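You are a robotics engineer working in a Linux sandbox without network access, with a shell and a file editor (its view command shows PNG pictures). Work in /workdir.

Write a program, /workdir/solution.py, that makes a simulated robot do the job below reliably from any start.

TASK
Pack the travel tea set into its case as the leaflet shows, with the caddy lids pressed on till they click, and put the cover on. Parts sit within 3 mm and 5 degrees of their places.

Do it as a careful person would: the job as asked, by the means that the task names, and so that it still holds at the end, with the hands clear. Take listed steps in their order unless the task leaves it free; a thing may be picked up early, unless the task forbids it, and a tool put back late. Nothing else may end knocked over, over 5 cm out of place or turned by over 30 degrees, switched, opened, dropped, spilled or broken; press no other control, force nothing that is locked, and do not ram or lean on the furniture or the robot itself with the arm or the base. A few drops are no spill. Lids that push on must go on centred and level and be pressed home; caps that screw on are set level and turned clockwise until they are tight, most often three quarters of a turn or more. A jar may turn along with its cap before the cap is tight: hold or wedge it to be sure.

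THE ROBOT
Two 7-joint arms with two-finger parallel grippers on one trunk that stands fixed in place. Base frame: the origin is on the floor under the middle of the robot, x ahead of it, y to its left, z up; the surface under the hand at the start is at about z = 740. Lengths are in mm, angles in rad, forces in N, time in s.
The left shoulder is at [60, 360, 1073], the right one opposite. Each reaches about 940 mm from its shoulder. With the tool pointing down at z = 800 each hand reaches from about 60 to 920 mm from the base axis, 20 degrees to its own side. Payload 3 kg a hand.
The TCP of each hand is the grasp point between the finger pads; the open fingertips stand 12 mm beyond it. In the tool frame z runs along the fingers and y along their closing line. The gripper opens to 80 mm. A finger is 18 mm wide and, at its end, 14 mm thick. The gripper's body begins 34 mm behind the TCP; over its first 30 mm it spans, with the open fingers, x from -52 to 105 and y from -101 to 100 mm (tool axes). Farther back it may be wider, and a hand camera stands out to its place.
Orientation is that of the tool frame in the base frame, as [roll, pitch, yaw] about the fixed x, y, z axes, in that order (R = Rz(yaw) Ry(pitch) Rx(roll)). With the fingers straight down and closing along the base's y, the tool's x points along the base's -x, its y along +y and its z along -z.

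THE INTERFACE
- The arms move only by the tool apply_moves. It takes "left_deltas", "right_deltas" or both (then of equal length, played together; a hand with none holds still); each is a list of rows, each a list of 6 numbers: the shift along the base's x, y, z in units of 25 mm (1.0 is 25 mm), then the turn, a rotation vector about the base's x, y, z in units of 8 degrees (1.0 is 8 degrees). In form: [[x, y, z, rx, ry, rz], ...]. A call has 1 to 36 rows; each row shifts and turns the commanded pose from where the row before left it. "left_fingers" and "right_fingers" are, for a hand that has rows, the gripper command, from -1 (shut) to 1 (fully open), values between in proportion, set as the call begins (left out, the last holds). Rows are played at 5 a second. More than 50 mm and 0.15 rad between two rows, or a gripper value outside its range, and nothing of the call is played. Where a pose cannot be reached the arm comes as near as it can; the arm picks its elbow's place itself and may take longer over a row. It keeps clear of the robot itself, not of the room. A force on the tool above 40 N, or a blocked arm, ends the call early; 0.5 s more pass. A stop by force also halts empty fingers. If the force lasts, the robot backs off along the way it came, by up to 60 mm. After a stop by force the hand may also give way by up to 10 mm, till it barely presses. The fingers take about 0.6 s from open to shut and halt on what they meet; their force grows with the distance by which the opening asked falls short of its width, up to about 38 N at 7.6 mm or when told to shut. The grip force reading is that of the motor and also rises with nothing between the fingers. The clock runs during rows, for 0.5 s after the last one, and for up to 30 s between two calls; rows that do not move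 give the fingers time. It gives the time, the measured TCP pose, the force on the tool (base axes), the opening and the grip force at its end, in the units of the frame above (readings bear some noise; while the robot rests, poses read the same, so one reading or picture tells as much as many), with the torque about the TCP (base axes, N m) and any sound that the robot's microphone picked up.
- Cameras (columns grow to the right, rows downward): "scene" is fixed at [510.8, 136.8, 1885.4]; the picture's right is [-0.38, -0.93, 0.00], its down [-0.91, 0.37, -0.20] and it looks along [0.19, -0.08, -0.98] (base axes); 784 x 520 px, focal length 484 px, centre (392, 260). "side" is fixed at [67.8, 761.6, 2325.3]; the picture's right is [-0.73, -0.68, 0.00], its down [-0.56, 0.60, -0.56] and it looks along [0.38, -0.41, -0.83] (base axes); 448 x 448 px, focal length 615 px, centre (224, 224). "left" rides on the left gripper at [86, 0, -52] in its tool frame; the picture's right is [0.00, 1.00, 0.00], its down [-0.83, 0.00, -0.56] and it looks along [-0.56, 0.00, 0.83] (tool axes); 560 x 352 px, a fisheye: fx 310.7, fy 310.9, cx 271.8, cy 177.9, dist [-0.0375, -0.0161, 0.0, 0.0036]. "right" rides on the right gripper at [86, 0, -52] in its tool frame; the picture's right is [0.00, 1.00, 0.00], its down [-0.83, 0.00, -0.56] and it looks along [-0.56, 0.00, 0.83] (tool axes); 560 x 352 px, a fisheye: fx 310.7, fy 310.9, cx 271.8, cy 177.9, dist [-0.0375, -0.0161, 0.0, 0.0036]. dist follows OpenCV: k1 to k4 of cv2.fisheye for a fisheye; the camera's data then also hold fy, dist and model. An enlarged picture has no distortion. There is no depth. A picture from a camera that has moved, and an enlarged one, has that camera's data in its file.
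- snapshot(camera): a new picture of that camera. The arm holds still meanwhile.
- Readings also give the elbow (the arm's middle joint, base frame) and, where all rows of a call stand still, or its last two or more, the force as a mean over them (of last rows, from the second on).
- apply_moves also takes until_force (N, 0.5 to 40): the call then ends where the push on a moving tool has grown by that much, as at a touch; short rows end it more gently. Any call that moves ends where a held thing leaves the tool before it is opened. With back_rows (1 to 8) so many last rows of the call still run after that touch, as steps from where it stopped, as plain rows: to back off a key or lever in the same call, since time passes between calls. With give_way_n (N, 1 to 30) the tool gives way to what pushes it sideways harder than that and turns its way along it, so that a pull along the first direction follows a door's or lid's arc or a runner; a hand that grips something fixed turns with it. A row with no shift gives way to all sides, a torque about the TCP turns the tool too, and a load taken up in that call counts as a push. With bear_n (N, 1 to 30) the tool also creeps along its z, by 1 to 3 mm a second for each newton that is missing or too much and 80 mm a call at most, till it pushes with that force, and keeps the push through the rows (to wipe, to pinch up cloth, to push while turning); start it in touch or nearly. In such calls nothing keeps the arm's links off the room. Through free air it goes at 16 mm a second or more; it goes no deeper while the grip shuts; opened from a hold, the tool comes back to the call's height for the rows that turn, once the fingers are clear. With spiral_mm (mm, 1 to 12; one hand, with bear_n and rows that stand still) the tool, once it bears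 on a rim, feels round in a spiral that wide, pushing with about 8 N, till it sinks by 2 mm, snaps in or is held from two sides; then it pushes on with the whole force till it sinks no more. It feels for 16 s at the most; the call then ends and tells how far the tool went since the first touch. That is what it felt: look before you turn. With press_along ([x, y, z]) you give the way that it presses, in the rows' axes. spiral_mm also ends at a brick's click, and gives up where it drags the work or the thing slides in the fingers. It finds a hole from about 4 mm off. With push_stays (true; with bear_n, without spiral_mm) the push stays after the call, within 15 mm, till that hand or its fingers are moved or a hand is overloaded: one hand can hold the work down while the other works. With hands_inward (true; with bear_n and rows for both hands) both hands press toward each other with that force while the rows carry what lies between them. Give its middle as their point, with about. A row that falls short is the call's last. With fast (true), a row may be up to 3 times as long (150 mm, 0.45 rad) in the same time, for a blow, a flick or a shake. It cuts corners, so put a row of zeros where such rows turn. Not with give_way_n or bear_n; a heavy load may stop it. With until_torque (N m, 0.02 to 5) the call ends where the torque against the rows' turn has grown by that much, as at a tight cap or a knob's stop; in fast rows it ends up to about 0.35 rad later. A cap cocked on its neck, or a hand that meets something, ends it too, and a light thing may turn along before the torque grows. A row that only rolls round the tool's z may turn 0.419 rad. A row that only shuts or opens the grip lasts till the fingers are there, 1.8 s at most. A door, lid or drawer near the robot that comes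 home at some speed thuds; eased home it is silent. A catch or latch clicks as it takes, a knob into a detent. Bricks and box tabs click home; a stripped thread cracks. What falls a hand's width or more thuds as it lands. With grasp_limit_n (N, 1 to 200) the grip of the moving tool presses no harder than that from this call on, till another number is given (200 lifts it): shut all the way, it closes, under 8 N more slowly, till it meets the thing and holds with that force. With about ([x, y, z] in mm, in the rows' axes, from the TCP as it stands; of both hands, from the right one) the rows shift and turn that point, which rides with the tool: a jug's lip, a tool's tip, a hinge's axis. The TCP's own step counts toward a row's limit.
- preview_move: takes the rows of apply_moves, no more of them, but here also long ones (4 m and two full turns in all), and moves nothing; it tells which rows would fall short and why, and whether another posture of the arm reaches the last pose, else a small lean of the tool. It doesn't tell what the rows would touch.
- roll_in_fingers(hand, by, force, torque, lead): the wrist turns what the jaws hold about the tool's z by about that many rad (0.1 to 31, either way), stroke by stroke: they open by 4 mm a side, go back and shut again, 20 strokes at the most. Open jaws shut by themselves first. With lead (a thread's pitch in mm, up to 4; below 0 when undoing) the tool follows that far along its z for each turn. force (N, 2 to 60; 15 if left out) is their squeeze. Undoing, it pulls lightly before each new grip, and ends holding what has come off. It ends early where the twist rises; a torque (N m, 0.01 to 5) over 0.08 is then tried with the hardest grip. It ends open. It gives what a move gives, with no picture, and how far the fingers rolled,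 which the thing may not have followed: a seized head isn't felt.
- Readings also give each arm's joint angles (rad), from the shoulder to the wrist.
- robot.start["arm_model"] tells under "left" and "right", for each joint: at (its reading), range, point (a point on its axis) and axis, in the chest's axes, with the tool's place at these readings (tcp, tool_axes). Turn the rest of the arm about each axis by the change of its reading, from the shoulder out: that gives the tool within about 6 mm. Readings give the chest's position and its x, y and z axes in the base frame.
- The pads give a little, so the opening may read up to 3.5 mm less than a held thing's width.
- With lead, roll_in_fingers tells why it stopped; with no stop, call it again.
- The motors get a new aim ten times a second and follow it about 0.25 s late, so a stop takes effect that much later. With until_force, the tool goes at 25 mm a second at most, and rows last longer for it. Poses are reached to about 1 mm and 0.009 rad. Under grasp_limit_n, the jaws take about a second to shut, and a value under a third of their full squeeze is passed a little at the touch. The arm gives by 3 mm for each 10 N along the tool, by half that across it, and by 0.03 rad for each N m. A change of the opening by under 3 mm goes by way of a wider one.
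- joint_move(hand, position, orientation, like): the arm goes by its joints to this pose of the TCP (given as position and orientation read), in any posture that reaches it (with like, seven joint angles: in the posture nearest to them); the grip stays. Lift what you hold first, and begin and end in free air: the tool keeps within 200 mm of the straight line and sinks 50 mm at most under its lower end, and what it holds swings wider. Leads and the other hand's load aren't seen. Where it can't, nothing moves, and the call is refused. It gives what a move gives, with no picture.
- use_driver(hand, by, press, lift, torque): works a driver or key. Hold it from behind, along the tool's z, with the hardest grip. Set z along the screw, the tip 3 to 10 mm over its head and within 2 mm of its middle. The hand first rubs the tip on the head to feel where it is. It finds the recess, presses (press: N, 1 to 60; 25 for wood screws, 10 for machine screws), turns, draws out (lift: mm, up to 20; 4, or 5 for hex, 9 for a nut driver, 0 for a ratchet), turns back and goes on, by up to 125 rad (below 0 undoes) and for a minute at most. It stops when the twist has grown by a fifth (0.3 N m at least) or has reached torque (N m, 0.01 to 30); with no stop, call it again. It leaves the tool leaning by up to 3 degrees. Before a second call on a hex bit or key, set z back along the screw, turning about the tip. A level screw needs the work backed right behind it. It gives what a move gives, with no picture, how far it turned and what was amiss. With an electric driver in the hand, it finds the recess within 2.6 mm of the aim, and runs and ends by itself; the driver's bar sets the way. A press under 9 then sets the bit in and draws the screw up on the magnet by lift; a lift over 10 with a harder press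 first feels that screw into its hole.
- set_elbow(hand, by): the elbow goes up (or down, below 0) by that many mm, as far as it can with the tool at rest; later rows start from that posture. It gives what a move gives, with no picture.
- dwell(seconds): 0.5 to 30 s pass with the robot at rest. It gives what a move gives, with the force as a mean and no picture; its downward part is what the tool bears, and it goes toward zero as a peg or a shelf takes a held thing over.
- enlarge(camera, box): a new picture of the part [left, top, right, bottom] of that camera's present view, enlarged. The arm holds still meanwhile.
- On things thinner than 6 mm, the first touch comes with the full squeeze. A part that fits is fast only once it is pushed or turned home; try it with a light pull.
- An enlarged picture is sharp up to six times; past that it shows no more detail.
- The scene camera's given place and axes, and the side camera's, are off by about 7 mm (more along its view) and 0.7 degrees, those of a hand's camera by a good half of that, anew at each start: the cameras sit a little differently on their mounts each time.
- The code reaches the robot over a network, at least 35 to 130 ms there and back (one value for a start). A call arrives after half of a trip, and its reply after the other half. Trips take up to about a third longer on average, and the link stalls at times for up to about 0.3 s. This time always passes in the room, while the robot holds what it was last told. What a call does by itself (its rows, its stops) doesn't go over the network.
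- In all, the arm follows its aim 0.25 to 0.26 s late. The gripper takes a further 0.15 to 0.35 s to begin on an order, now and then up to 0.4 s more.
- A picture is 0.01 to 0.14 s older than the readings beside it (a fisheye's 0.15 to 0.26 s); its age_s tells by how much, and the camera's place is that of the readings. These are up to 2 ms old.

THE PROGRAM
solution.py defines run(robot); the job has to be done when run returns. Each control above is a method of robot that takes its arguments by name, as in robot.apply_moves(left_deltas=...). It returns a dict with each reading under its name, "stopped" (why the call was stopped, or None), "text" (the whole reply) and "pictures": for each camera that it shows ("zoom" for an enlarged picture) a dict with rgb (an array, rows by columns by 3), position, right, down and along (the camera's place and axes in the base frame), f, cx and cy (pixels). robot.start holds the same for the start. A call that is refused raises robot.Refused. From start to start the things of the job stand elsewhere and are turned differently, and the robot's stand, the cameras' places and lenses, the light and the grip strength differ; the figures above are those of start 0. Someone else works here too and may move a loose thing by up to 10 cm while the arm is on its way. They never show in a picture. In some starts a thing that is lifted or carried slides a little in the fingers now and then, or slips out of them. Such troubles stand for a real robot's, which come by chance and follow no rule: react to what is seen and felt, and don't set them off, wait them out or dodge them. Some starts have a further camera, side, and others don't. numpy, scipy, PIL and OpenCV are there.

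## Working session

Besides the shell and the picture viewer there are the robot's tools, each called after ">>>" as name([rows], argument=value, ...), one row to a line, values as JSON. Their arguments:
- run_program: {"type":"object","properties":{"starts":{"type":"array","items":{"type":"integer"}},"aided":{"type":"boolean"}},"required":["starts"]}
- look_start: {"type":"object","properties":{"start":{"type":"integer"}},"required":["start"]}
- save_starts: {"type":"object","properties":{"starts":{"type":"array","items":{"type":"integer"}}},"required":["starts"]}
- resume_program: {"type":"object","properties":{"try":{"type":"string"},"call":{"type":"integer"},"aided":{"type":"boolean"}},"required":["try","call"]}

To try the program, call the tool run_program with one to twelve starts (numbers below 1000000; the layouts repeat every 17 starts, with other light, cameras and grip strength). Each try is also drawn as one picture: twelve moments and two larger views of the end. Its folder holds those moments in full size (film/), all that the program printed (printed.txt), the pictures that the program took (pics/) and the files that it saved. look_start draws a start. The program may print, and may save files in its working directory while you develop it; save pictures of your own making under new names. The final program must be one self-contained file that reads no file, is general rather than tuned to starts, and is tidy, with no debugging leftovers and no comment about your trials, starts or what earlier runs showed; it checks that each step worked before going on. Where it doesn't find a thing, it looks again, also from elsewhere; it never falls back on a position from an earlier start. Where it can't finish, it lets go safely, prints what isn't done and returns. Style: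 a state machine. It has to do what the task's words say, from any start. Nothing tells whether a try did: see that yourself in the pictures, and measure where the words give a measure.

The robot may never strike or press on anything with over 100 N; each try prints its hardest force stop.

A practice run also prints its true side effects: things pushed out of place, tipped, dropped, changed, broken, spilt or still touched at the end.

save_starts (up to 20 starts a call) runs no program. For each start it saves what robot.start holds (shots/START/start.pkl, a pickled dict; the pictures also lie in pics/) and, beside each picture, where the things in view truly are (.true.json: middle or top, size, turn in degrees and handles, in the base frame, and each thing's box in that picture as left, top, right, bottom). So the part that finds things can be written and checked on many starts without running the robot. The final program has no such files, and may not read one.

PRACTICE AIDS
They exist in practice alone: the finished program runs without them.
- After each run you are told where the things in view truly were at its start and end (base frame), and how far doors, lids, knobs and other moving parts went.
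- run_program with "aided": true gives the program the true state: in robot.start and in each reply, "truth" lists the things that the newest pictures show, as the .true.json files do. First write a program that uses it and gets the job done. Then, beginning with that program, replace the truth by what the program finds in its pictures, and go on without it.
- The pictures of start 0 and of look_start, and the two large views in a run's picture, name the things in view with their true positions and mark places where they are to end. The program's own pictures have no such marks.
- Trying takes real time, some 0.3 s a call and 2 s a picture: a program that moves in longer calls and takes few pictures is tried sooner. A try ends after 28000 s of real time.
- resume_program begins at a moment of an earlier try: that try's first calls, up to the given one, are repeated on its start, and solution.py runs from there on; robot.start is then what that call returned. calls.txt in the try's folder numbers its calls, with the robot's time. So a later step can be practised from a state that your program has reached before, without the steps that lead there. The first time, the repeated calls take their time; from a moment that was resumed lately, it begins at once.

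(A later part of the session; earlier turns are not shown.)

```bash
cd /workdir && sed -n 1,380p src/f_job.py
```

```text
# ---------------------------------------------------------------- the job

TABLE = 740.0       # about; it is measured by touch
FINGERTIP = np.array([0.0, 0.0, 12.0])
TOLERANCE = (3.0, 5 * DEG)
EASY_REACH = 855.0  # from a shoulder, along the table
PATIENCE = 16       # so many plans and troubles in a row, with nothing packed in between, end the job
TIME_LIMIT = 3000.0     # s


@dataclass(eq=False)
class Slot:
    """A place in the case, as the leaflet shows it."""
    step: int
    name: str
    kind: Kind
    place: tuple            # x, y and z in the case's frame
    host: "Slot" = None     # the slot whose thing it rests on
    play: float = 0.0       # how far off its host's middle it may be set
    thing: Thing = None     # what has been packed there
    corrections: int = 0    # how often it was set anew


def leaflet_slots():
    """The places in the order in which they are filled."""
    def pocket(step, name, kind, key):
        return Slot(step, name, kind, (*POCKETS[key][:2], POCKET_FLOOR))

    def on(step, name, kind, host, height, play=0.0):
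        return Slot(step, name, kind, tuple(np.add(host.place, UP * height)), host, play)

    cups = [pocket(3, f"lower cup {i}", CUP, f"cup {i}") for i in (1, 2, 3)]
    blue, red = pocket(5, "blue caddy", BLUE_CADDY, "blue"), pocket(5, "red caddy", RED_CADDY, "red")
    pitcher, teapot = pocket(7, "pitcher", PITCHER, "pitcher"), pocket(7, "teapot", TEAPOT, "teapot")
    infuser = on(8, "infuser", INFUSER, teapot, 15.5, 0.7)
    return [Slot(2, "scoop", SCOOP, (np.mean(SCOOP_SLOT[:2]), np.mean(SCOOP_SLOT[2:]), SLOT_FLOOR)), *cups,
            *(on(4, f"upper cup {i}", CUP, cup, 9.0, 1.0) for i, cup in enumerate(cups, 1)), blue, red,
            *(on(6, f"lid of the {tin.name}", CADDY_LID, tin, 50.0) for tin in (blue, red)), pitcher, teapot,
            on(8, "strainer", STRAINER, pitcher, 40.0, 0.6), infuser,
            on(9, "teapot lid", TEAPOT_LID, infuser, 37.5, 0.7), Slot(10, "cover", COVER, (0, 0, CASE_RIM))]


class State(Enum):
    CALIBRATE = auto()
    SURVEY = auto()
    LOCATE = auto()
    CHOOSE = auto()
    APPROACH = auto()
    GRASP = auto()
    TUG = auto()
    DRAG = auto()
    PUSH = auto()
    CARRY = auto()
    SEAT = auto()
    RELEASE = auto()
    PRESS = auto()
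    VERIFY = auto()
    INSPECT = auto()
    RECOVER = auto()
    PUT_BACK = auto()
    FINISH = auto()
    DONE = auto()


def surroundings(point, radius, height):
    return np.vstack([circle(*point[:2], point[2] + z, radius, radius / 3)[0] for z in (0, height)])


class Job:
    """The state machine. Each state is a method that returns the next state, or raises Trouble."""

    def __init__(self, robot):
        self.rig, self.slots, self.table = Rig(robot), leaflet_slots(), TABLE
        self.case, self.loose, self.newcomers = None, [], []
        self.search = self.first_view = self.table_top = None
        self.slot = self.plan = self.held = None
        self.patience, self.clicked, self.inspected = PATIENCE, False, False

    def run(self, state=State.CALIBRATE):
        while state is not State.DONE:
            try:
                state = getattr(self, state.name.lower())()
            except (Trouble, self.rig.robot.Refused) as trouble:
                print(f"{state.name.lower()}: {trouble}")
                self.patience -= 1
                if state is State.FINISH:
                    state = State.DONE
                else:
                    state = State.FINISH if self.exhausted() else State.RECOVER
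        left = [slot.name for slot in self.slots if not slot.thing or self.misfit(slot, slot.thing) > 1]
        print("Not done: " + ", ".join(left) if left else "The tea set is packed and the cover is on.")

    # ---- what is where

    @property
    def arm(self):
        return self.plan.arm

    @property
    def idle_arm(self):
        return next(arm for arm in self.rig.arms if arm is not self.arm)

    def exhausted(self):
        return self.patience < 0 or self.rig.readings["t"] > TIME_LIMIT

    def nearest_arm(self, point):
        return min(self.rig.arms, key=lambda arm: norm(arm.shoulder - point))

    def open_slots(self):
        return [slot for slot in self.slots if not slot.thing]

    def packed(self):
        return [slot.thing for slot in self.slots if slot.thing]

    def others(self, *but):
        return [thing for thing in [self.case, *self.packed(), *self.loose] if thing and thing not in but]

    def missing(self):
        wanted = [slot.kind for slot in self.open_slots()]
        for thing in self.loose:
            wanted.remove(thing.kind)
        return wanted

    def is_holding(self):
        return bool(self.held) and self.arm.width > 5 and self.arm.reading("gripper_force") > 3

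    def stands_on_table(self, thing):
        return lean_of(thing.pose) < 6 * DEG and thing.position[2] < self.table + 3

    def misfit(self, slot, thing):
        """How far the thing is from the slot's place, as a share of what is allowed."""
        miss = inverse(self.case.pose @ upright(*slot.place)) @ thing.pose
        turn = abs(wrap(yaw_of(miss), thing.kind.period)) if thing.kind.period else 0.0
        return max(norm(miss[:3, 3]) / TOLERANCE[0], max(lean_of(miss), turn) / TOLERANCE[1])

    def goal(self, slot):
        """The slot's place, or the nearest to it that its host allows."""
        goal = self.case.pose @ upright(*slot.place)
        if slot.host and slot.host.thing:
            aside = (carry(slot.host.thing.pose, UP * slot.host.kind.height) - goal[:3, 3]) * (1, 1, 0)
            goal = shifted(goal, unit(aside) * max(norm(aside) - slot.play, 0))
        return goal

    def destination(self):
        """The held thing's goal, turned as planned."""
        if not self.slot:
            return self.plan.goal
        goal = self.goal(self.slot)
        spin = yaw_of(self.plan.goal) - yaw_of(goal)
        period = self.held.kind.period
        return goal @ upright(0, 0, 0, spin - wrap(spin, period) if period else spin)

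    def place(self, thing, pose):
        """Notes a thing's new pose; the case takes its contents along."""
        if thing is self.case:
            for content in self.packed():
                content.pose = pose @ inverse(thing.pose) @ content.pose
        thing.pose = pose

    def refit(self, thing, views, reach=4.0, give=np.inf, axes=np.eye(3)[:2]):
        """Fits a thing anew within reach of its known pose along two axes. Returns whether it is there.

        It keeps its height and its lean, unless the pictures put them off by more than give (mm or 1.5 degrees each).
        """
        others = self.others(thing)
        near, far = Thing(thing.kind, thing.pose), Thing(thing.kind, thing.pose)
        slide(far, views[0], others, reach, max(0.5, reach / 8), axes)
        best = near if fit_well(near, views, others) > fit_well(far, views, others) - 0.02 else far
        free = Thing(thing.kind, best.pose)
        if fit(free, views, others, FREE, (3.0, 2.0, 1.2, 0.7, 0.5)) < 0.42 and best.match < 0.42:
            return False
        change = difference(free.pose, best.pose)
        self.last_change = (change, best.match, free.match)
        if max(abs(change[2]), norm(change[3:5]) / (1.5 * DEG)) > give and free.match > best.match + 0.03 * give:
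            best = free
        self.place(thing, best.pose)
        thing.match = best.match
        return True

    def find_case_again(self, search):
        """Follows the case if it has been moved. Under a fallen cover it cannot be seen."""
        if self.refit(self.case, [search.view], 8.0):
            return
        cover = self.missing() == [COVER] and find_cover(search)
        if cover and norm(cover.position - self.case.position) < 200:
            return
        for guess in search.guesses(CASE):
            turn = wrap(yaw_of(guess) - yaw_of(self.case.pose), np.pi)
            self.place(self.case, upright(*guess[:3, 3], yaw_of(self.case.pose) + turn))
            moved = Thing(CASE, self.case.pose)
            search.settle(moved, self.packed())
            self.place(self.case, moved.pose)
            if self.refit(self.case, [search.view]):
                return
        raise Trouble("the case is not in sight")

    # ---- plans

    def planner(self, thing, others=None, manner=Manner.LIFT):
        return Planner(self.rig.arms, thing, others or self.others(thing), self.table, manner)

    def detour(self, thing, spots, goal, later):
        """A move of the thing to one of the spots, from where the later planner takes it to the goal."""
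        lift = self.planner(thing).by_way_of(spots, goal, later)
        if lift and lift.cost < 12 or not thing.kind.mouth or not self.stands_on_table(thing):
            return lift
        return cheapest([lift, self.planner(thing, manner=Manner.HOOK).by_way_of(spots, goal, later)])

    def places(self, thing):
        """Points on the table, those first that are near the thing and near a shoulder."""
        def effort(spot):
            return norm(spot - thing.position) + min(norm(spot[:2] - arm.shoulder[:2]) for arm in self.rig.arms) / 2

        places = [spot for spot in workspace_grid(self.table, 25.0).reshape(-1, 3)
                  if cv2.pointPolygonTest(self.table_top, tuple(spot[:2]), True) > 0]
        return np.array(sorted(places, key=effort))

    def spots(self, thing):
        """Upright poses for the thing on the table."""
        turns = np.array([0, -25, 25, -50, 50] if thing.kind.period else [0]) * DEG
        return [upright(*place, yaw_of(thing.pose) + turn) for place in self.places(thing) for turn in turns]

    def crowding(self, thing, points):
        """A cost for having the thing's middle over the points: other things are near, or the shoulders far."""
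        low = points * (1, 1, 0) + UP * (self.table + 12)
        gap = np.min([other.distance(low) for other in self.others(thing)], 0) - thing.kind.radius
        stretch = np.min([norm((low - arm.shoulder)[..., :2]) for arm in self.rig.arms], 0)
        return np.maximum(100 - gap, 0) ** 2 / 400 + np.maximum(stretch - 720, 0) / 30

    def candidates(self, slot):
        goal = self.goal(slot)[:3, 3]
        return sorted((thing for thing in self.loose if thing.kind is slot.kind), key=lambda t: norm(t.position - goal))

    def early_plan(self):
        """A move of the teapot, if the tall caddies, once in the case, would bar the way to it."""
        slot = next(slot for slot in self.slots if slot.kind is TEAPOT)
        earlier = [s for s in self.slots[:self.slots.index(slot)] if not s.thing]
        if [s.kind for s in earlier[:2]] != [BLUE_CADDY, RED_CADDY]:
            return None
        teapot, goal = self.candidates(slot)[0], self.goal(slot)
        staying = [thing for thing in self.others(teapot) if thing not in self.loose
                   or all(thing.kind is not s.kind for s in earlier)]
        later = self.planner(teapot, staying + [Thing(s.kind, self.goal(s)) for s in earlier])
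        late = later.direct(goal) or later.by_way_of(self.spots(teapot), goal, later)
        if late and late.cost < 16:
            return None
        early = self.detour(teapot, self.spots(teapot), goal, later)
        return early if early and (not late or early.cost < late.cost - 2) else None

    def righting_plan(self, thing):
        places, chosen = self.places(thing), []
        for place in places[np.argsort(self.crowding(thing, places) + np.arange(len(places)) / 100)[:40]]:
            if all(norm(place - other) > 70 for other in chosen):
                chosen.append(place)
        return self.planner(thing).righting(np.array(chosen[:3]))

    def push_plan(self, thing):
        """A push into the open, for a thing on the table that the fingers cannot get round."""
        def crowding(point):
            return self.crowding(thing, point) + max(-cv2.pointPolygonTest(self.table_top, tuple(point[:2]), True), 0)

        on_table = thing.skin()[:, 2].min() < self.table + 3
        return self.planner(thing, manner=Manner.PUSH).push(crowding) if on_table else None

    def clearing_plan(self, thing):
        """A move that takes one of the thing's neighbours out of the way."""
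        def distance(pose):
            return norm(pose[:3, 3] - thing.position)

        neighbours = [other for other in self.loose if other.kind is not COVER and 0 < distance(other.pose) < 150]
        for other in sorted(neighbours, key=lambda other: distance(other.pose)):
            goal = self.goal(next(slot for slot in self.open_slots() if slot.kind is other.kind))
            for far in (210, distance(other.pose) + 45):
                spots = [spot for spot in self.spots(other) if distance(spot) > far]
                plan = self.detour(other, spots, goal, self.planner(other))
                if plan:
                    return plan
        return None

    def case_plan(self):
        """A tug on the case, if it stands so far out that a place in it is hard to reach."""
        slots = self.open_slots()
        places = np.array([slot.place for slot in slots])
        shoulders = np.array([self.nearest_arm(self.candidates(slot)[0].position).shoulder for slot in slots])

        def stretch(pose):
            return norm((carry(pose, places) - shoulders)[:, :2]).max()

        if stretch(self.case.pose) < EASY_REACH + 12 or any(slot.thing for slot in self.slots[1:4]):
            return None
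        planner = self.planner(self.case, self.loose, Manner.TUG)
        steps = [np.array([x, y, 0, 0, 0, turn * DEG]) for x in range(-130, 1, 10) for y in range(-60, 61, 10)
                 for turn in (0, -6, 6, -12, 12)]
        goals = (nudged(self.case.pose, step) for step in sorted(steps, key=lambda s: norm(s[:2]) + 50 * abs(s[5])))
        plans = (planner.direct(goal) for goal in goals if stretch(goal) < EASY_REACH)
        return next(filter(None, plans), None)

    def drag_plan(self, cover):
        """A pull on the cover's top that brings its handle within reach."""
        arm = self.nearest_arm(cover.position)
        inward = (arm.shoulder - cover.position) * (1, 1, 0)
        axes = tool_axes(arm.bearing(cover.position), -26 * DEG)
        tool = make_pose(cover.position + 74 * unit(inward) + UP * COVER_TOP - axes @ FINGERTIP, axes)
        if norm(inward) < 880 or not arm.reaches(tool):
            return None
        goal = shifted(cover.pose, inward - 850 * unit(inward))
        return Plan(arm, cover, goal, inverse(cover.pose) @ tool, 0.0, Manner.DRAG, 0.0)

    def best_move(self, pairs, due):
        """For pairs of a thing and a slot: the best plan, and its slot if it ends there."""
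        thing, slot = pairs[0]
        options = [(self.planner(t).direct(self.goal(s)), s) for t, s in pairs if s in due and not t.toppled]
        plan, target = min((option for option in options if option[0]), key=lambda o: o[0].cost, default=(None, None))
        if plan and (plan.cost < 12 or thing.kind is COVER):
            return plan, target
        if thing.kind is COVER and self.stands_on_table(thing):
            detour = self.drag_plan(thing)
        else:
            detour = (self.righting_plan(thing) if thing.toppled
                      else self.detour(thing, self.spots(thing), self.goal(slot), self.planner(thing)))
            if not (plan or detour):
                detour = self.push_plan(thing) or self.clearing_plan(thing)
        if not (plan or detour):
            raise Trouble(f"no way to take the {slot.name}")
        return (detour, None) if cheapest([plan, detour]) is detour else (plan, target)

    # ---- moves and looks

    def travel(self, arm, target, opening=None):
        """Up, across and down to the target, high enough for the hand and what it holds."""
        held = self.held if self.plan and arm is self.arm else None
        relief = Relief(self.others(held), self.table)
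        points = hand_points(arm.width if held else FULL_OPENING)
        if held:
            points = np.vstack([points, carry(inverse(self.plan.grasp), held.kind.skin)])
        stops, path = arm.way(arm.pose, target, bool(held) and held.kind is COVER)
        level = (path[:, 2, 3] + relief.rise(path, points, 16)).max() + 12
        stops = [shifted(stop, UP * max(level - stop[2, 3], 0)) for stop in stops]
        arm.move(*stops, target, opening=opening, stride=32.0 if held else 46.0, rest=2)

    def park(self, *arms):
        for arm in arms:
            if norm(arm.pose[:3, 3] - arm.home()[:3, 3]) > 20:
                arm.swing(arm.home(), opening=FULL_OPENING, rest=0)

    def come_down(self):
        """Lowers the fingers to their planned place at the thing."""
        arm, thing = self.arm, self.plan.thing
        pick = thing.pose @ self.plan.grasp
        above = self.over(thing, pick, 16)
        arm.move(above)
        arm.trim(above, tolerance=0.8, tries=2)
        if arm.play([pick], 8.0, until_force=7.0):
            raise Trouble(f"the fingers met something beside the {thing.kind.name}")
        arm.trim(pick, tolerance=0.8, tries=2)

    def let_go(self):
        """Frees the fingers and draws them straight up."""
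        arm, thing = self.arm, self.plan.thing
        width = arm.width + 0.6 if self.is_holding() else self.plan.opening - thing.kind.spread
        arm.grip(0.0 if self.plan.manner is Manner.HOOK else max(width, thing.kind.width) + thing.kind.spread)
        self.held = None
        rise = self.over(thing, arm.pose, 45)[2, 3] - arm.pose[2, 3]
        arm.move(shifted(arm.pose, UP * max(rise, 10)), stride=20.0, rest=2)

    def over(self, thing, pose, clearance):
        """The tool pose raised until the TCP stands that far over the thing's top."""
        return shifted(pose, UP * (thing.skin()[:, 2].max() + clearance - pose[2, 3]))

    def raised(self, goal, margin, clearance):
        """The tool pose at which the held thing hangs that far over all that is within the margin of its goal."""
        rise = Relief(self.others(self.held), self.table).rise(goal, self.held.kind.skin, margin)
        return shifted(goal, UP * (rise + clearance)) @ self.plan.grasp

    def look_around(self, point, radius, height):
        return self.rig.look(self.arm.name, surroundings(point, radius, height))

    def look_at(self, thing, margin):
```

```bash
cd /workdir && sed -n 381,740p src/f_job.py; cat dev/wrap.py dev/drv8.py dev/drop.py
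```

```text
        skin = thing.skin()
        foot = np.r_[thing.middle[:2], skin[:, 2].min()]
        return self.look_around(foot, norm(skin[:, :2] - foot[:2]).max() + margin, np.ptp(skin[:, 2]))

    def watch(self, point):
        """A view from the idle hand of a place on the table, and of the cover over it."""
        foot = np.r_[point[:2], self.table]
        arm, middle = self.idle_arm, foot + UP * 50
        viewpoint = arm.viewpoint(middle, 420.0, tool_axes(-arm.side * 45 * DEG, -15 * DEG))
        if viewpoint is not None and norm(viewpoint[:3, 3] - arm.pose[:3, 3]) > 15:
            arm.swing(viewpoint, opening=FULL_OPENING, rest=2)
        return self.rig.look(arm.name, surroundings(foot, 175.0, 170.0))

    def views_of_case(self, arm, case, stands):
        """Pictures of the case; a stand is the hand's turn, tilt and lean, its aim aside and its distance."""
        views = []
        for turn, tilt, lean, aside, distance in stands:
            axes = tool_axes(arm.bearing(case.position) - arm.side * turn * DEG, tilt * DEG, lean * DEG)
            pose = arm.viewpoint(case.position + UP * CASE_TOP + aside * axes[:, 1] * (1, 1, 0), distance, axes)
            if pose is not None:
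                arm.swing(pose, opening=FULL_OPENING, rest=2)
                views.append(self.rig.look(arm.name, case.middle + 1.2 * (case.skin() - case.middle)))
        return views

    def touch_cork(self, arm, case):
        """The height of the table, from a touch on the nearest corner of the case's cork."""
        corners = carry(case.pose, np.array([(x, y, CASE_TOP) for x in (-122, 122) for y in (-78, 78)]))
        point = corners[norm(corners - arm.shoulder).argmin()]
        for tilt in np.arange(0, -25, -6) * DEG:
            pose = make_pose(point + UP * (FINGERTIP[2] + 10), tool_axes(arm.bearing(point), tilt))
            if arm.reaches(pose, 8):
                break
        arm.move(shifted(arm.drawn_in(pose, 760), UP * 130), shifted(pose, UP * 90), pose, opening=0.0)
        touched = arm.play([shifted(pose, -UP * 16)], 1.3, until_force=4.0)
        height = carry(arm.pose, finger_points(0.0))[:, 2].min() - CASE_TOP
        if not touched or abs(height - case.position[2]) > 5:
            raise Trouble("the cork is not where it was seen")
        return height

    def examine(self, kind, site, guesses):
        """Looks at a site from several sides for a thing of the kind, however it lies. Returns whether it is there."""
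        arm, views = self.nearest_arm(site), [self.search.view]
        self.park(*(other for other in self.rig.arms if other is not arm))
        for turn, tilt in np.array([(-40, 0), (20, 28), (90, 0)]) * DEG:
            viewpoint = arm.viewpoint(site, 260.0, tool_axes(arm.bearing(site) - arm.side * turn, tilt))
            if viewpoint is not None:
                arm.swing(viewpoint, opening=FULL_OPENING, rest=2)
                views.append(self.rig.look(arm.name, surroundings(site - UP * 40, 90.0, 90.0)))
        places = [self.case.pose @ upright(*slot.place) for slot in self.slots]
        guesses = guesses + [place for place in places if norm(place[:2, 3] - site[:2]) < 50]
        return self.note(find_fallen(kind, site, views, self.others(), self.table, guesses))

    def note(self, thing):
        """Adds what was found, if anything, to the loose things. Returns whether there was something."""
        if thing and self.stands_on_table(thing):
            thing.pose = upright(*thing.middle[:2], self.table, yaw_of(thing.pose))
        self.loose += [thing] if thing else []
        return bool(thing)

    def look_for_missing(self):
        """Searches the table from the hands' cameras for what the scene camera did not show."""
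        for arm in self.rig.arms if self.missing() else ():
            self.park(*(other for other in self.rig.arms if other is not arm))
            for target in np.array([(720, 380, 0), (900, 340, 0), (850, 60, 0)]) * (1, arm.side, 0) + UP * self.table:
                viewpoint = arm.viewpoint(target, 380.0, tool_axes(arm.bearing(target), 15 * DEG))
                if self.missing() and viewpoint is not None:
                    arm.swing(viewpoint, rest=2)
                    view = self.rig.look(arm.name, surroundings(target, 230.0, 60.0))
                    self.loose += Search(view, self.table).find(self.missing(), self.others())

    # ---- the states

    def calibrate(self):
        """Finds the case, and on it the table's height and the corrections of the cameras' mounts."""
        self.park(*self.rig.arms)
        scene = View(self.rig.call("snapshot", camera="scene")["pictures"]["scene"], self.rig.mounts["scene"])
        guesses = Search(scene, self.table).guesses(CASE)
        if not guesses:
            raise Trouble("the case is not in sight")
        case, mounts = Thing(CASE, guesses[0]), self.rig.mounts
        for arm in self.rig.arms:
            views = self.views_of_case(arm, case, ((-40, -8, 0, 0, 280), (10, 0, -22, -110, 270), (10, 0, 22, 110, 270),
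                                                   (90, 0, 14 * arm.side, 0, 260), (160, 18, 0, 0, 230)))
            for height_is_known in (False, True) if arm is self.rig.arms[0] else (True,):
                slack = [30, 30, 1e-6 if height_is_known else 5, 1e-6, 1e-6, 0.1]
                mount, misfit = calibrate(views, case, [], mounts[arm.name], slack)
                if misfit > 1.0 or len(views) < 3:
                    raise Trouble(f"the {arm.name} camera's views of the case do not agree")
                if not height_is_known:
                    self.table = case.pose[2, 3] = self.touch_cork(arm, case)
            mounts[arm.name] = mount
            self.park(arm)
        view = self.rig.panorama(case.middle + 1.3 * (case.skin() - case.middle))
        mounts["scene"], misfit = calibrate([view], case, [], mounts["scene"], np.full(6, 1e-6))
        if misfit > 1.0:
            raise Trouble("the scene camera's view of the case does not agree")
        self.case = case
        return State.SURVEY

    def survey(self):
        """Finds the case, and the things that stand on the table."""
        self.park(*self.rig.arms)
        view = self.rig.panorama(workspace_grid(self.table, 20.0).reshape(-1, 3))
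        untouched = [thing for thing in self.loose if not self.plan or thing is not self.plan.thing]
        self.search, self.loose = Search(view, self.table), []
        self.find_case_again(self.search)
        self.loose = self.search.find(self.missing(), self.others())
        if self.first_view is None:
            self.first_view, untouched = view, self.loose
            self.table_top = cv2.convexHull(np.float32([thing.position[:2] for thing in self.others()]))
        self.newcomers = [thing for thing in self.loose if all(norm(thing.position - old.position) > 4 for old in untouched)]
        return State.LOCATE if self.newcomers or self.missing() else State.CHOOSE

    def locate(self):
        """Looks closely at what has turned up in a new place, and for what is missing: it may have fallen over."""
        for thing in self.newcomers:
            self.loose.remove(thing)
            if thing.kind is not COVER:
                self.examine(thing.kind, thing.middle, [thing.pose])
        if COVER in self.missing() and self.note(find_cover(self.search)):
            self.inspected &= self.misfit(self.slots[-1], self.loose[-1]) < 5
        for kind in self.missing():
            for site in strange_sites(kind, self.search, self.first_view, self.others()):
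                if self.examine(kind, site, []):
                    break
        self.look_for_missing()
        return State.CHOOSE

    def choose(self):
        """Plans a move: of what has fallen, or the easiest of the leaflet's next step, or one that makes way."""
        waiting, self.slot, self.plan = self.open_slots(), None, None
        self.patience -= 1
        if not waiting or self.exhausted():
            return State.FINISH
        due = list({slot.kind: slot for slot in reversed(waiting) if slot.step == waiting[0].step}.values())[::-1]
        pairs = [(thing, next(slot for slot in waiting if slot.kind is thing.kind)) for thing in self.loose
                 if not self.stands_on_table(thing)][:1]
        if waiting[0].kind is COVER and not self.inspected:
            if not pairs:
                return State.INSPECT
            due = []
        if not pairs and not self.missing():
            self.plan = self.case_plan() or self.early_plan()
        pairs = pairs or [(thing, slot) for slot in due for thing in self.candidates(slot)[:2]]
        if not pairs:
            raise Trouble(f"the {due[0].name} is not in sight")
        if not self.plan:
            self.plan, self.slot = self.best_move(pairs, due)
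        return State.APPROACH

    def approach(self):
        """Hovers over the thing and measures where it is."""
        arm, thing = self.arm, self.plan.thing
        self.park(self.idle_arm)
        self.travel(arm, self.over(thing, thing.pose @ self.plan.grasp, 45), self.plan.opening)
        view, before = self.look_at(thing, 20.0), thing.pose
        if thing.kind in (TEAPOT, PITCHER) and self.stands_on_table(thing):
            orient(thing, view, self.others(thing), 8)
        if not self.refit(thing, [view], 8.0, 4.0):
            raise Trouble(f"the {thing.kind.name} is not where it was")
        if norm(difference(thing.pose, before)[3:]) > 8 * DEG:
            return State.CHOOSE
        return {Manner.DRAG: State.DRAG, Manner.PUSH: State.PUSH}.get(self.plan.manner, State.GRASP)

    def grasp(self):
        """Comes down and takes hold of the thing."""
        arm, thing, plan = self.arm, self.plan.thing, self.plan
        self.come_down()
        plan.pick, plan.grasp, self.held = arm.pose, inverse(thing.pose) @ arm.pose, thing
        if plan.manner is Manner.HOOK:
            arm.grip(2 * np.sqrt(thing.kind.mouth[0] ** 2 - 7 ** 2) - 26, 6)
            return State.TUG
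        arm.grip(0.0, 6, grasp_limit_n=thing.kind.squeeze)
        width = arm.width
        if not (self.is_holding() and (thing.toppled or -6 < width - thing.kind.width < 3.5)):
            self.let_go()
            raise Trouble(f"the fingers closed to {width:.0f} mm on the {thing.kind.name}")
        return State.CARRY if plan.manner is Manner.LIFT else State.TUG

    def tug(self):
        """Slides a thing that the fingers reach only by its near side."""
        arm, thing = self.arm, self.held
        stopped = arm.play([shifted(self.plan.goal, UP / 2) @ self.plan.grasp], 6.0, until_force=12.0)
        moved = arm.pose @ inverse(self.plan.grasp)
        self.place(thing, upright(*moved[:2, 3], self.table, yaw_of(moved)))
        if stopped:
            self.let_go()
            raise Trouble(f"the {thing.kind.name} did not slide freely")
        return State.RELEASE

    def drag(self):
        """Presses the shut fingers on the cover's top and draws it nearer."""
        arm, cover = self.arm, self.plan.thing
        touch, pull = cover.pose @ self.plan.grasp, self.plan.goal[:3, 3] - cover.position
        arm.move(shifted(touch, UP * 16))
        if not arm.play([shifted(touch, -UP * 4)], 3.0, until_force=4.0):
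            raise Trouble("the cover's top is not where it was seen")
        count = int(norm(pull) / 5) + 1
        arm.apply([np.r_[pull / count, 0, 0, 0] / ROW_UNITS] * count, bear_n=14.0, press_along=[0, 0, -1])
        arm.move(shifted(arm.pose, UP * 60))
        return State.SURVEY

    def push(self):
        """Pushes a thing into the open."""
        arm, way = self.arm, self.plan.goal[:3, 3] - self.plan.thing.position
        self.come_down()
        arm.play([shifted(arm.pose, way)], 4.0, until_force=8.0)
        arm.move(shifted(arm.pose, -8 * unit(way)), shifted(arm.pose, UP * 70 - 8 * unit(way)), stride=20.0)
        return State.SURVEY

    def carry(self):
        """Brings the thing over its place, and measures both."""
        arm, thing, goal = self.arm, self.held, self.destination()
        self.travel(arm, self.raised(goal, 30, 20) if thing.kind is COVER else self.raised(goal, 8, 14))
        height = arm.pose[2, 3] - goal[2, 3] + 10
        view = self.watch(goal[:3, 3]) if thing.kind is COVER else self.look_around(goal[:3, 3], 85.0, height)
        self.plan.attempts += 1
        thing.pose = arm.pose @ inverse(self.plan.grasp)
        give, pads = 0.0 if thing.kind is COVER else 1.2, arm.pose[:3, [0, 2]].T
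        there = self.refit(thing, [view], 4.0, give)
        if not there or thing.match < 0.6:
            there = self.refit(thing, [view], 16.0, give, pads)
        if not (there and self.is_holding()):
            raise Trouble(f"the {thing.kind.name} is not in the fingers as it was")
        self.plan.grasp = inverse(thing.pose) @ arm.pose
        if self.slot and not self.refit(self.case, [view]):
            raise Trouble("the case is not where it was")
        if self.slot and self.slot.host:
            host, axes = self.slot.host.thing, self.slot.host.thing.pose[:3, :3]
            self.refit(host, [view], 2.0)
            host.pose = make_pose(host.position, axes)
        return State.SEAT

    def seat(self):
        """Lowers the thing until it sits; on a rim, it feels for the opening."""
        arm, thing, goal = self.arm, self.held, self.destination()
        foot = inverse(self.plan.grasp)[:3, 3]

        def short():
            return carry(arm.pose, foot)[2] - goal[2, 3]

        def lower(to):
            return arm.play([shifted(arm.pose, UP * (to - short()))], 5.0, until_force=6.0)

        if self.slot:
            if arm.play([self.raised(goal, 3, 3)], 16.0, until_force=8.0):
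                raise Trouble(f"the {thing.kind.name} met something over its place")
            arm.trim(self.raised(goal, 3, 3), foot, turn=(0.25 if thing.kind is COVER else 0.9) * DEG)
            if self.slot.play and not lower(3.0):
                arm.trim(shifted(goal, UP * 3) @ self.plan.grasp, foot, turn=2 * DEG, tries=2)
        else:
            arm.move(self.raised(goal, 8, 14))
        lower(-2.5 if self.slot else -5.0)
        self.clicked = bool(self.rig.readings["heard"])
        allowed = 2.2 if self.slot and thing.kind is not CADDY_LID else 6.5
        if short() > allowed and self.slot and self.is_holding():
            print("spiral at", round(short(), 1))
            arm.apply(np.zeros((2, 6)), bear_n=9.0, spiral_mm=3.0, press_along=[0, 0, -1])
            self.clicked = bool(self.rig.readings["heard"])
        print(self.slot and self.slot.name, "short", round(short(), 1))
        if short() > allowed:
            raise Trouble(f"the {thing.kind.name} stopped {short():.0f} mm short of its place")
        thing.pose = goal
        return State.RELEASE

    def release(self):
        self.let_go()
        if lean_of(self.plan.goal) > DEG:
            return State.SURVEY
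        return State.PRESS if self.slot and self.slot.kind is CADDY_LID and not self.clicked else State.VERIFY

    def press(self):
        """Presses a caddy lid home with the shut fingers."""
        arm, lid = self.arm, self.plan.thing
        home = make_pose(carry(lid.pose, UP * lid.kind.height) + FINGERTIP, tool_axes(arm.split(arm.pose)[3]))
        arm.move(shifted(home, UP * 14), opening=0.0, rest=3)
        arm.trim(shifted(home, UP * 14), FINGERTIP, 0.7)
        arm.play([shifted(arm.pose, -UP * 29)], 2.0, until_force=36.0)
        clicked, left = self.rig.readings["heard"], arm.pose[2, 3] - home[2, 3]
        print("press", clicked, round(left, 1))
        arm.move(shifted(home, UP * 45), opening=60.0, rest=2)
        if not clicked and left > 2.0:
            raise Trouble("the caddy lid did not click")
        return State.VERIFY

    def verify(self):
        """Looks whether the thing sits in its place; one that is off stays loose and is set anew."""
        thing, slot = self.plan.thing, self.slot
        margin = max(75.0 - thing.kind.radius, 20.0)
        view = self.watch(thing.position) if thing.kind is COVER else self.look_at(thing, margin)
        if slot and thing.kind is not COVER:
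            self.refit(self.case, [view])
        if not self.refit(thing, [view], 4.0 if self.plan.manner is Manner.LIFT else 12.0, 2.0):
            raise Trouble(f"the {thing.kind.name} is not where it was put")
        if not slot:
            return State.CHOOSE
        miss = inverse(self.case.pose @ upright(*slot.place)) @ thing.pose
        print(slot.name, miss[:3, 3].round(1), round(lean_of(miss) / DEG, 1), round(yaw_of(miss) / DEG, 1), round(thing.match, 2))
        if self.misfit(slot, thing) > (1.0 if thing.kind in (CADDY_LID, COVER) else 0.8) and slot.corrections < 2:
            print("correct", slot.name)
            slot.corrections += 1
        else:
            self.loose.remove(thing)
            slot.thing, self.patience = thing, PATIENCE
        return State.CHOOSE

    def inspect(self):
        """Looks over the contents before the cover hides them; what has left its place is packed again."""
        arm, hosts = self.rig.arms[0], [slot.host for slot in self.slots]
        self.park(*self.rig.arms[1:])
        views = self.views_of_case(arm, self.case, ((160, 18, 0, 0, 240), (10, 0, 0, 0, 270)))
        if not self.refit(self.case, views):
            raise Trouble("the case is not where it was")
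        self.inspected = True
        for slot in self.slots:
            if slot.thing and slot not in hosts:
                there = self.refit(slot.thing, views, 3.0, 2.0)
                print("inspect", slot.name, there, round(slot.thing.match, 2), round(self.misfit(slot, slot.thing), 2))
                if not there or self.misfit(slot, slot.thing) > 1 and slot.corrections < 2:
                    self.loose += [slot.thing] if there else []
                    slot.thing, self.inspected = None, False
                    slot.corrections += 1
        if self.missing():
            raise Trouble("not in the case: " + ", ".join(kind.name for kind in self.missing()))
        return State.CHOOSE

    def recover(self):
        """Tries once more to seat what is still held, or else puts it back; frees an empty hand."""
        if self.held and self.plan.manner is not Manner.LIFT:
            self.let_go()
        if self.is_holding():
            return State.CARRY if self.plan.attempts < 2 and self.patience > 1 else State.PUT_BACK
        self.held = None
        for arm in self.rig.arms:
            if arm.pose[2, 3] < HIGH - 20:
                arm.move(shifted(arm.pose, UP * 60), stride=20.0)
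        return State.SURVEY if self.case else State.CALIBRATE

    def put_back(self):
        """Sets the held thing down where it was taken."""
        self.travel(self.arm, shifted(self.plan.pick, UP * 25))
        self.arm.play([shifted(self.plan.pick, -UP * 4)], 5.0, until_force=6.0)
        self.held.pose = self.arm.pose @ inverse(self.plan.grasp)
        self.let_go()
        return State.SURVEY

    def finish(self):
        """Leaves the hands empty and clear."""
        if self.is_holding():
            self.put_back()
        self.park(*self.rig.arms)
        return State.DONE


def run(robot):
    Job(robot).run()


# ======================= DEV WRAPPER (not part of the final program)
import os, time as _time, pickle as _pickle, traceback as _tb, builtins as _bi
np.set_printoptions(precision=1, suppress=True, linewidth=200)
_log = open("log.txt", "w", buffering=1)
def _w(*a): _bi.print(*a, file=_log)
def print(*a): _w("##", *a)
_D = dict(n=0, truth=None, job=None, fits=0)
_call = Rig.call; _T0 = _time.time()
def _c(self, control, **k):
    if _time.time() - _T0 > _D.get("cap", 70) * 60: raise SystemError("DEV TIME CAP")
    r = _call(self, control, **k); _D["n"] += 1
    if r.get("truth"):
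        _D["truth"] = r["truth"]; _open_truth.write(repr((_D["n"], r["truth"])) + "\n")
        if k.get("camera") == "scene" and control == "snapshot":
            for x in r["truth"]:
                c = np.array(x.get("centre", x.get("top", (0, 0, 0))), float); old = _D.setdefault("seen", {}).setdefault(x["name"], [])
                if _D["n"] > 4 and old and min(norm(c - o) for o in old) > 5 and not (_D["job"] and _D["job"].case and overlaps(Thing(CUP, upright(*c)), [_D["job"].case]) and x["name"] != "tea case"): _w("  TRUTH new place", x["name"], c)
                old.append(c)
    if control not in ("enlarge", "snapshot"):
        for a in self.arms:
            if f"{a.name}_deltas" in k or k.get("hand") == a.name:
                rows = np.array(k.get(f"{a.name}_deltas", np.zeros((1, 6))))
                o = {x: v for x, v in k.items() if "deltas" not in x}
                snd = [l for l in r["text"].split("\n") if "sound" in l.lower() or "heard" in l.lower() or "micro" in l.lower()]
                _w(f"  c{_D['n']} t{r['t']:.1f} {a.name[0]} n{len(rows)} d{rows.sum(0)[:3]*25} -> {a.pose[:3,3]} ytl{a.split(a.pose)[3:]/DEG} F{np.array(a.reading('contact_force'))} w{a.width} g{a.reading('gripper_force')}", o or "", (r["stopped"] or "").replace("stopped in ", "STOP ")[:70], snd or "")
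                extra = [l for l in r["text"].split("\n") if l.strip() and not l.startswith(("left", "right", "chest", "t:", "truth"))]
                if extra: _open_text.write(f"--- c{_D['n']} {a.reading('joint angles')}\n" + "\n".join(extra)[:900] + "\n")
                if extra and not r["stopped"] and not snd: _w("    TEXT", " | ".join(extra)[:200])
    for cam, data in r.get("pictures", {}).items(): data["call"] = _D["n"]
    return r
_open_truth = open("truth.txt", "w", buffering=1)
_open_text = open("texts.txt", "w", buffering=1)
Rig.call = _c
_refit = Job.refit
def _rf(self, thing, views, *a, **k):
    before = thing.pose.copy(); others = self.others(thing)
    state = dict(kind=thing.kind.name, pose=before, others=[(o.kind.name, o.pose.copy()) for o in others], args=a, kw=k,
                 views=[(dict(v.data, rgb=cv2.imencode(".png", v.data["rgb"])[1]), v.axes, v.eye, [(b.kind.solids[0].low, b.kind.solids[0].high, b.pose) for b in v.blockers]) for v in views])
    ok = _refit(self, thing, views, *a, **k); d = difference(thing.pose, before); _D["fits"] += 1
    state.update(ok=ok, after=thing.pose.copy()); tag = f"f{_D['fits']:03d}_{_D.get('state','')}_{thing.kind.name.replace(' ','_')}"
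    _pickle.dump(state, open(tag + ".pkl", "wb"))
    _w(f"  {tag} c{views[0].data.get('call')} ok={ok} m{thing.match:.2f} at{thing.position} yaw{yaw_of(thing.pose)/DEG:.2f} lean{lean_of(thing.pose)/DEG:.1f} moved{d[:3]} {d[3:]/DEG}" + (" free{} {} m{:.2f}>{:.2f}".format(self.last_change[0][:3], self.last_change[0][3:]/DEG, *self.last_change[1:]) if ok else ""))
    return ok
Job.refit = _rf
_ff = find_fallen
def find_fallen(kind, site, views, known, table, places):
    t0 = _time.process_time(); r = _ff(kind, site, views, known, table, places); tag = f"e{_D['n']:03d}_{kind.name.replace(' ','_')}"
    _pickle.dump(dict(kind=kind.name, site=site, table=table, places=places, others=[(o.kind.name, o.pose.copy()) for o in known], pose=r and r.pose.copy(), truth=_D["truth"],
        views=[(dict(v.data, rgb=cv2.imencode(".png", v.data["rgb"])[1]), v.axes, v.eye, [(b.kind.solids[0].low, b.kind.solids[0].high, b.pose) for b in v.blockers]) for v in views]), open(tag + ".pkl", "wb"))
    _w(f"  FOUND {tag} site{site} ->", r and f"{r.middle} lean{lean_of(r.pose)/DEG:.0f} m{r.match:.2f}", f"cpu{_time.process_time()-t0:.0f}"); return r
_fc = find_cover
def find_cover(search):
    r = _fc(search); _w("  FOUND cover", r and f"{r.middle} yaw{yaw_of(r.pose)/DEG:.1f} lean{lean_of(r.pose)/DEG:.1f} m{r.match:.2f}"); return r
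def _dump(self, name):
    if self.case: _pickle.dump(dict(table=self.table, top=self.table_top, mounts=self.rig.mounts, case=self.case.pose, loose=[(t.kind.name, t.pose) for t in self.loose],
        packed=[s.thing.pose if s.thing else None for s in self.slots]), open(f"s{_D['n']:03d}_{name}.pkl", "wb"))
_pan = Rig.panorama
def _pn(self, *a, **k):
    v = _pan(self, *a, **k); _pickle.dump((dict(v.data, rgb=cv2.imencode(".png", v.data["rgb"])[1]), self.mounts["scene"]), open(f"p{_D['n']:03d}.pkl", "wb")); return v
Rig.panorama = _pn
def _state(name):
    f = getattr(Job, name)
    def g(self):
        _D["state"] = name; _D["job"] = self; t = _time.process_time()
        _w(f"{name.upper()} {self.slot.name if self.slot else ''}")
        if name == "grasp" and _D["truth"] and not os.environ.get("NOSNAP"): self.rig.call("snapshot", camera="scene")
        if name == "survey" or name == "recover": _dump(self, name)
        r = f(self)
        if name == "choose" and self.plan and r is not State.FINISH:
            _w(f"  plan {self.plan.arm.name} {self.plan.thing.kind.name} at{self.plan.thing.position} to{self.plan.goal[:3,3]} lean{lean_of(self.plan.thing.pose)/DEG:.0f}>{lean_of(self.plan.goal)/DEG:.0f} cost{self.plan.cost:.1f} {self.plan.manner.name} grasp{self.plan.grasp[:3,3]} open{self.plan.opening} cpu{_time.process_time()-t:.1f}")
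        if name == "calibrate": _w("  case", self.case.position.round(2).tolist(), yaw_of(self.case.pose)/DEG, {k: np.r_[v[:3], v[3:]/DEG].round(2).tolist() for k, v in self.rig.mounts.items()})
        if name == "survey": _w("  " + "; ".join(f"{t.kind.name} {t.position} {yaw_of(t.pose)/DEG:.0f} m{t.match:.2f}" for t in self.loose))
        if name in ("verify", "inspect"): _dump(self, name)
        return r
    setattr(Job, name, g)
for _s in State:
    if _s is not State.DONE: _state(_s.name.lower())
def run(robot):
    _pickle.dump({k: v for k, v in robot.start.items()}, open("start.pkl", "wb"))
    try: Job(robot).run()
    except Exception:
        _w(_tb.format_exc()); _bi.print(_tb.format_exc()[-700:])


# dev driver: parts of the job in another order, with things dropped on purpose
exec(open("/workdir/dev/drop.py").read())
_DROP.update(p=0.85, again=0.45); _D["cap"] = 50
def _ticket():
    for i in range(1000):
        try: os.mkdir(f"/workdir/tmp/tickets/{i}"); return i
        except FileExistsError: pass
        except OSError: return _random.randrange(12)
_init = Job.__init__
def _ini(self, robot):
    _init(self, robot)
    pick = [0, 1, 2, 3, 0, 2, 3, 0, 1, 2, 3, 0][_ticket() % 12]; _w("VARIANT", pick)
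    first = [(3, 4), (5, 6), (7, 8, 9), (10,)][pick]
    for s in self.slots: s.step -= 20 * (s.step in first)
    order = sorted(self.slots, key=lambda s: s.step); cover = self.slots[-1]
    Job.open_slots = lambda self: [s for s in order if not s.thing]
    if pick == 3:
        _DROP.update(p=1.0, again=0.8); Job.inspect = lambda self: (setattr(self, "inspected", True), State.CHOOSE)[1]
        _miss = Job.missing; Job.case_plan = Job.early_plan = lambda self: None
        _fca = Job.find_case_again
        def fca(self, search):
            Job.missing = lambda self: [COVER]
            try: _fca(self, search)
            finally: Job.missing = _miss
        Job.find_case_again = fca
        _ch = Job.choose; Job.choose = lambda self: State.FINISH if cover.thing else _ch(self)
    Job.case_plan = Job.early_plan = lambda self: None
Job.__init__ = _ini
# dev only: lets things fall on purpose, to practise the recovery
import random as _random
_DROP = dict(p=0.6, again=0.0, seen=set(), last=None, kinds=None)
_move = Arm.move
_travel = Job.travel
def _tv(self, arm, target, opening=None):
    held = self.held if self.plan and arm is self.arm else None
    key = self.slot.name if self.slot else held and held.kind.name
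    if held and not held.toppled and _D["state"] == "carry" and (not _DROP["kinds"] or held.kind in _DROP["kinds"]) and _random.random() < (_DROP["again"] if key in _DROP["seen"] else _DROP["p"]):
        _DROP["seen"].add(key)
        def mv(a, *stops, opening=None, stride=32.0, rest=2):
            poses = a.route(stops, stride); rows = [difference(q, p) / ROW_UNITS for p, q in zip(poses, poses[1:])] + [np.zeros(6)] * 4
            k = _random.randint(3, len(rows) - 4); a.apply(rows[:min(k, 36)]); k > 36 and a.apply(rows[36:k]); a.apply(rows[k:k + 4], a.width + 9); a.apply(np.zeros((3, 6)), 0.0)
            _DROP["last"] = held; _w("  DROPPED", held.kind.name, k, len(rows))
            raise Trouble("dropped on purpose")
        Arm.move = mv
        try: _travel(self, arm, target, opening)
        finally: Arm.move = _move
    if held: _DROP["seen"].add(key)
    _travel(self, arm, target, opening)
Job.travel = _tv
```

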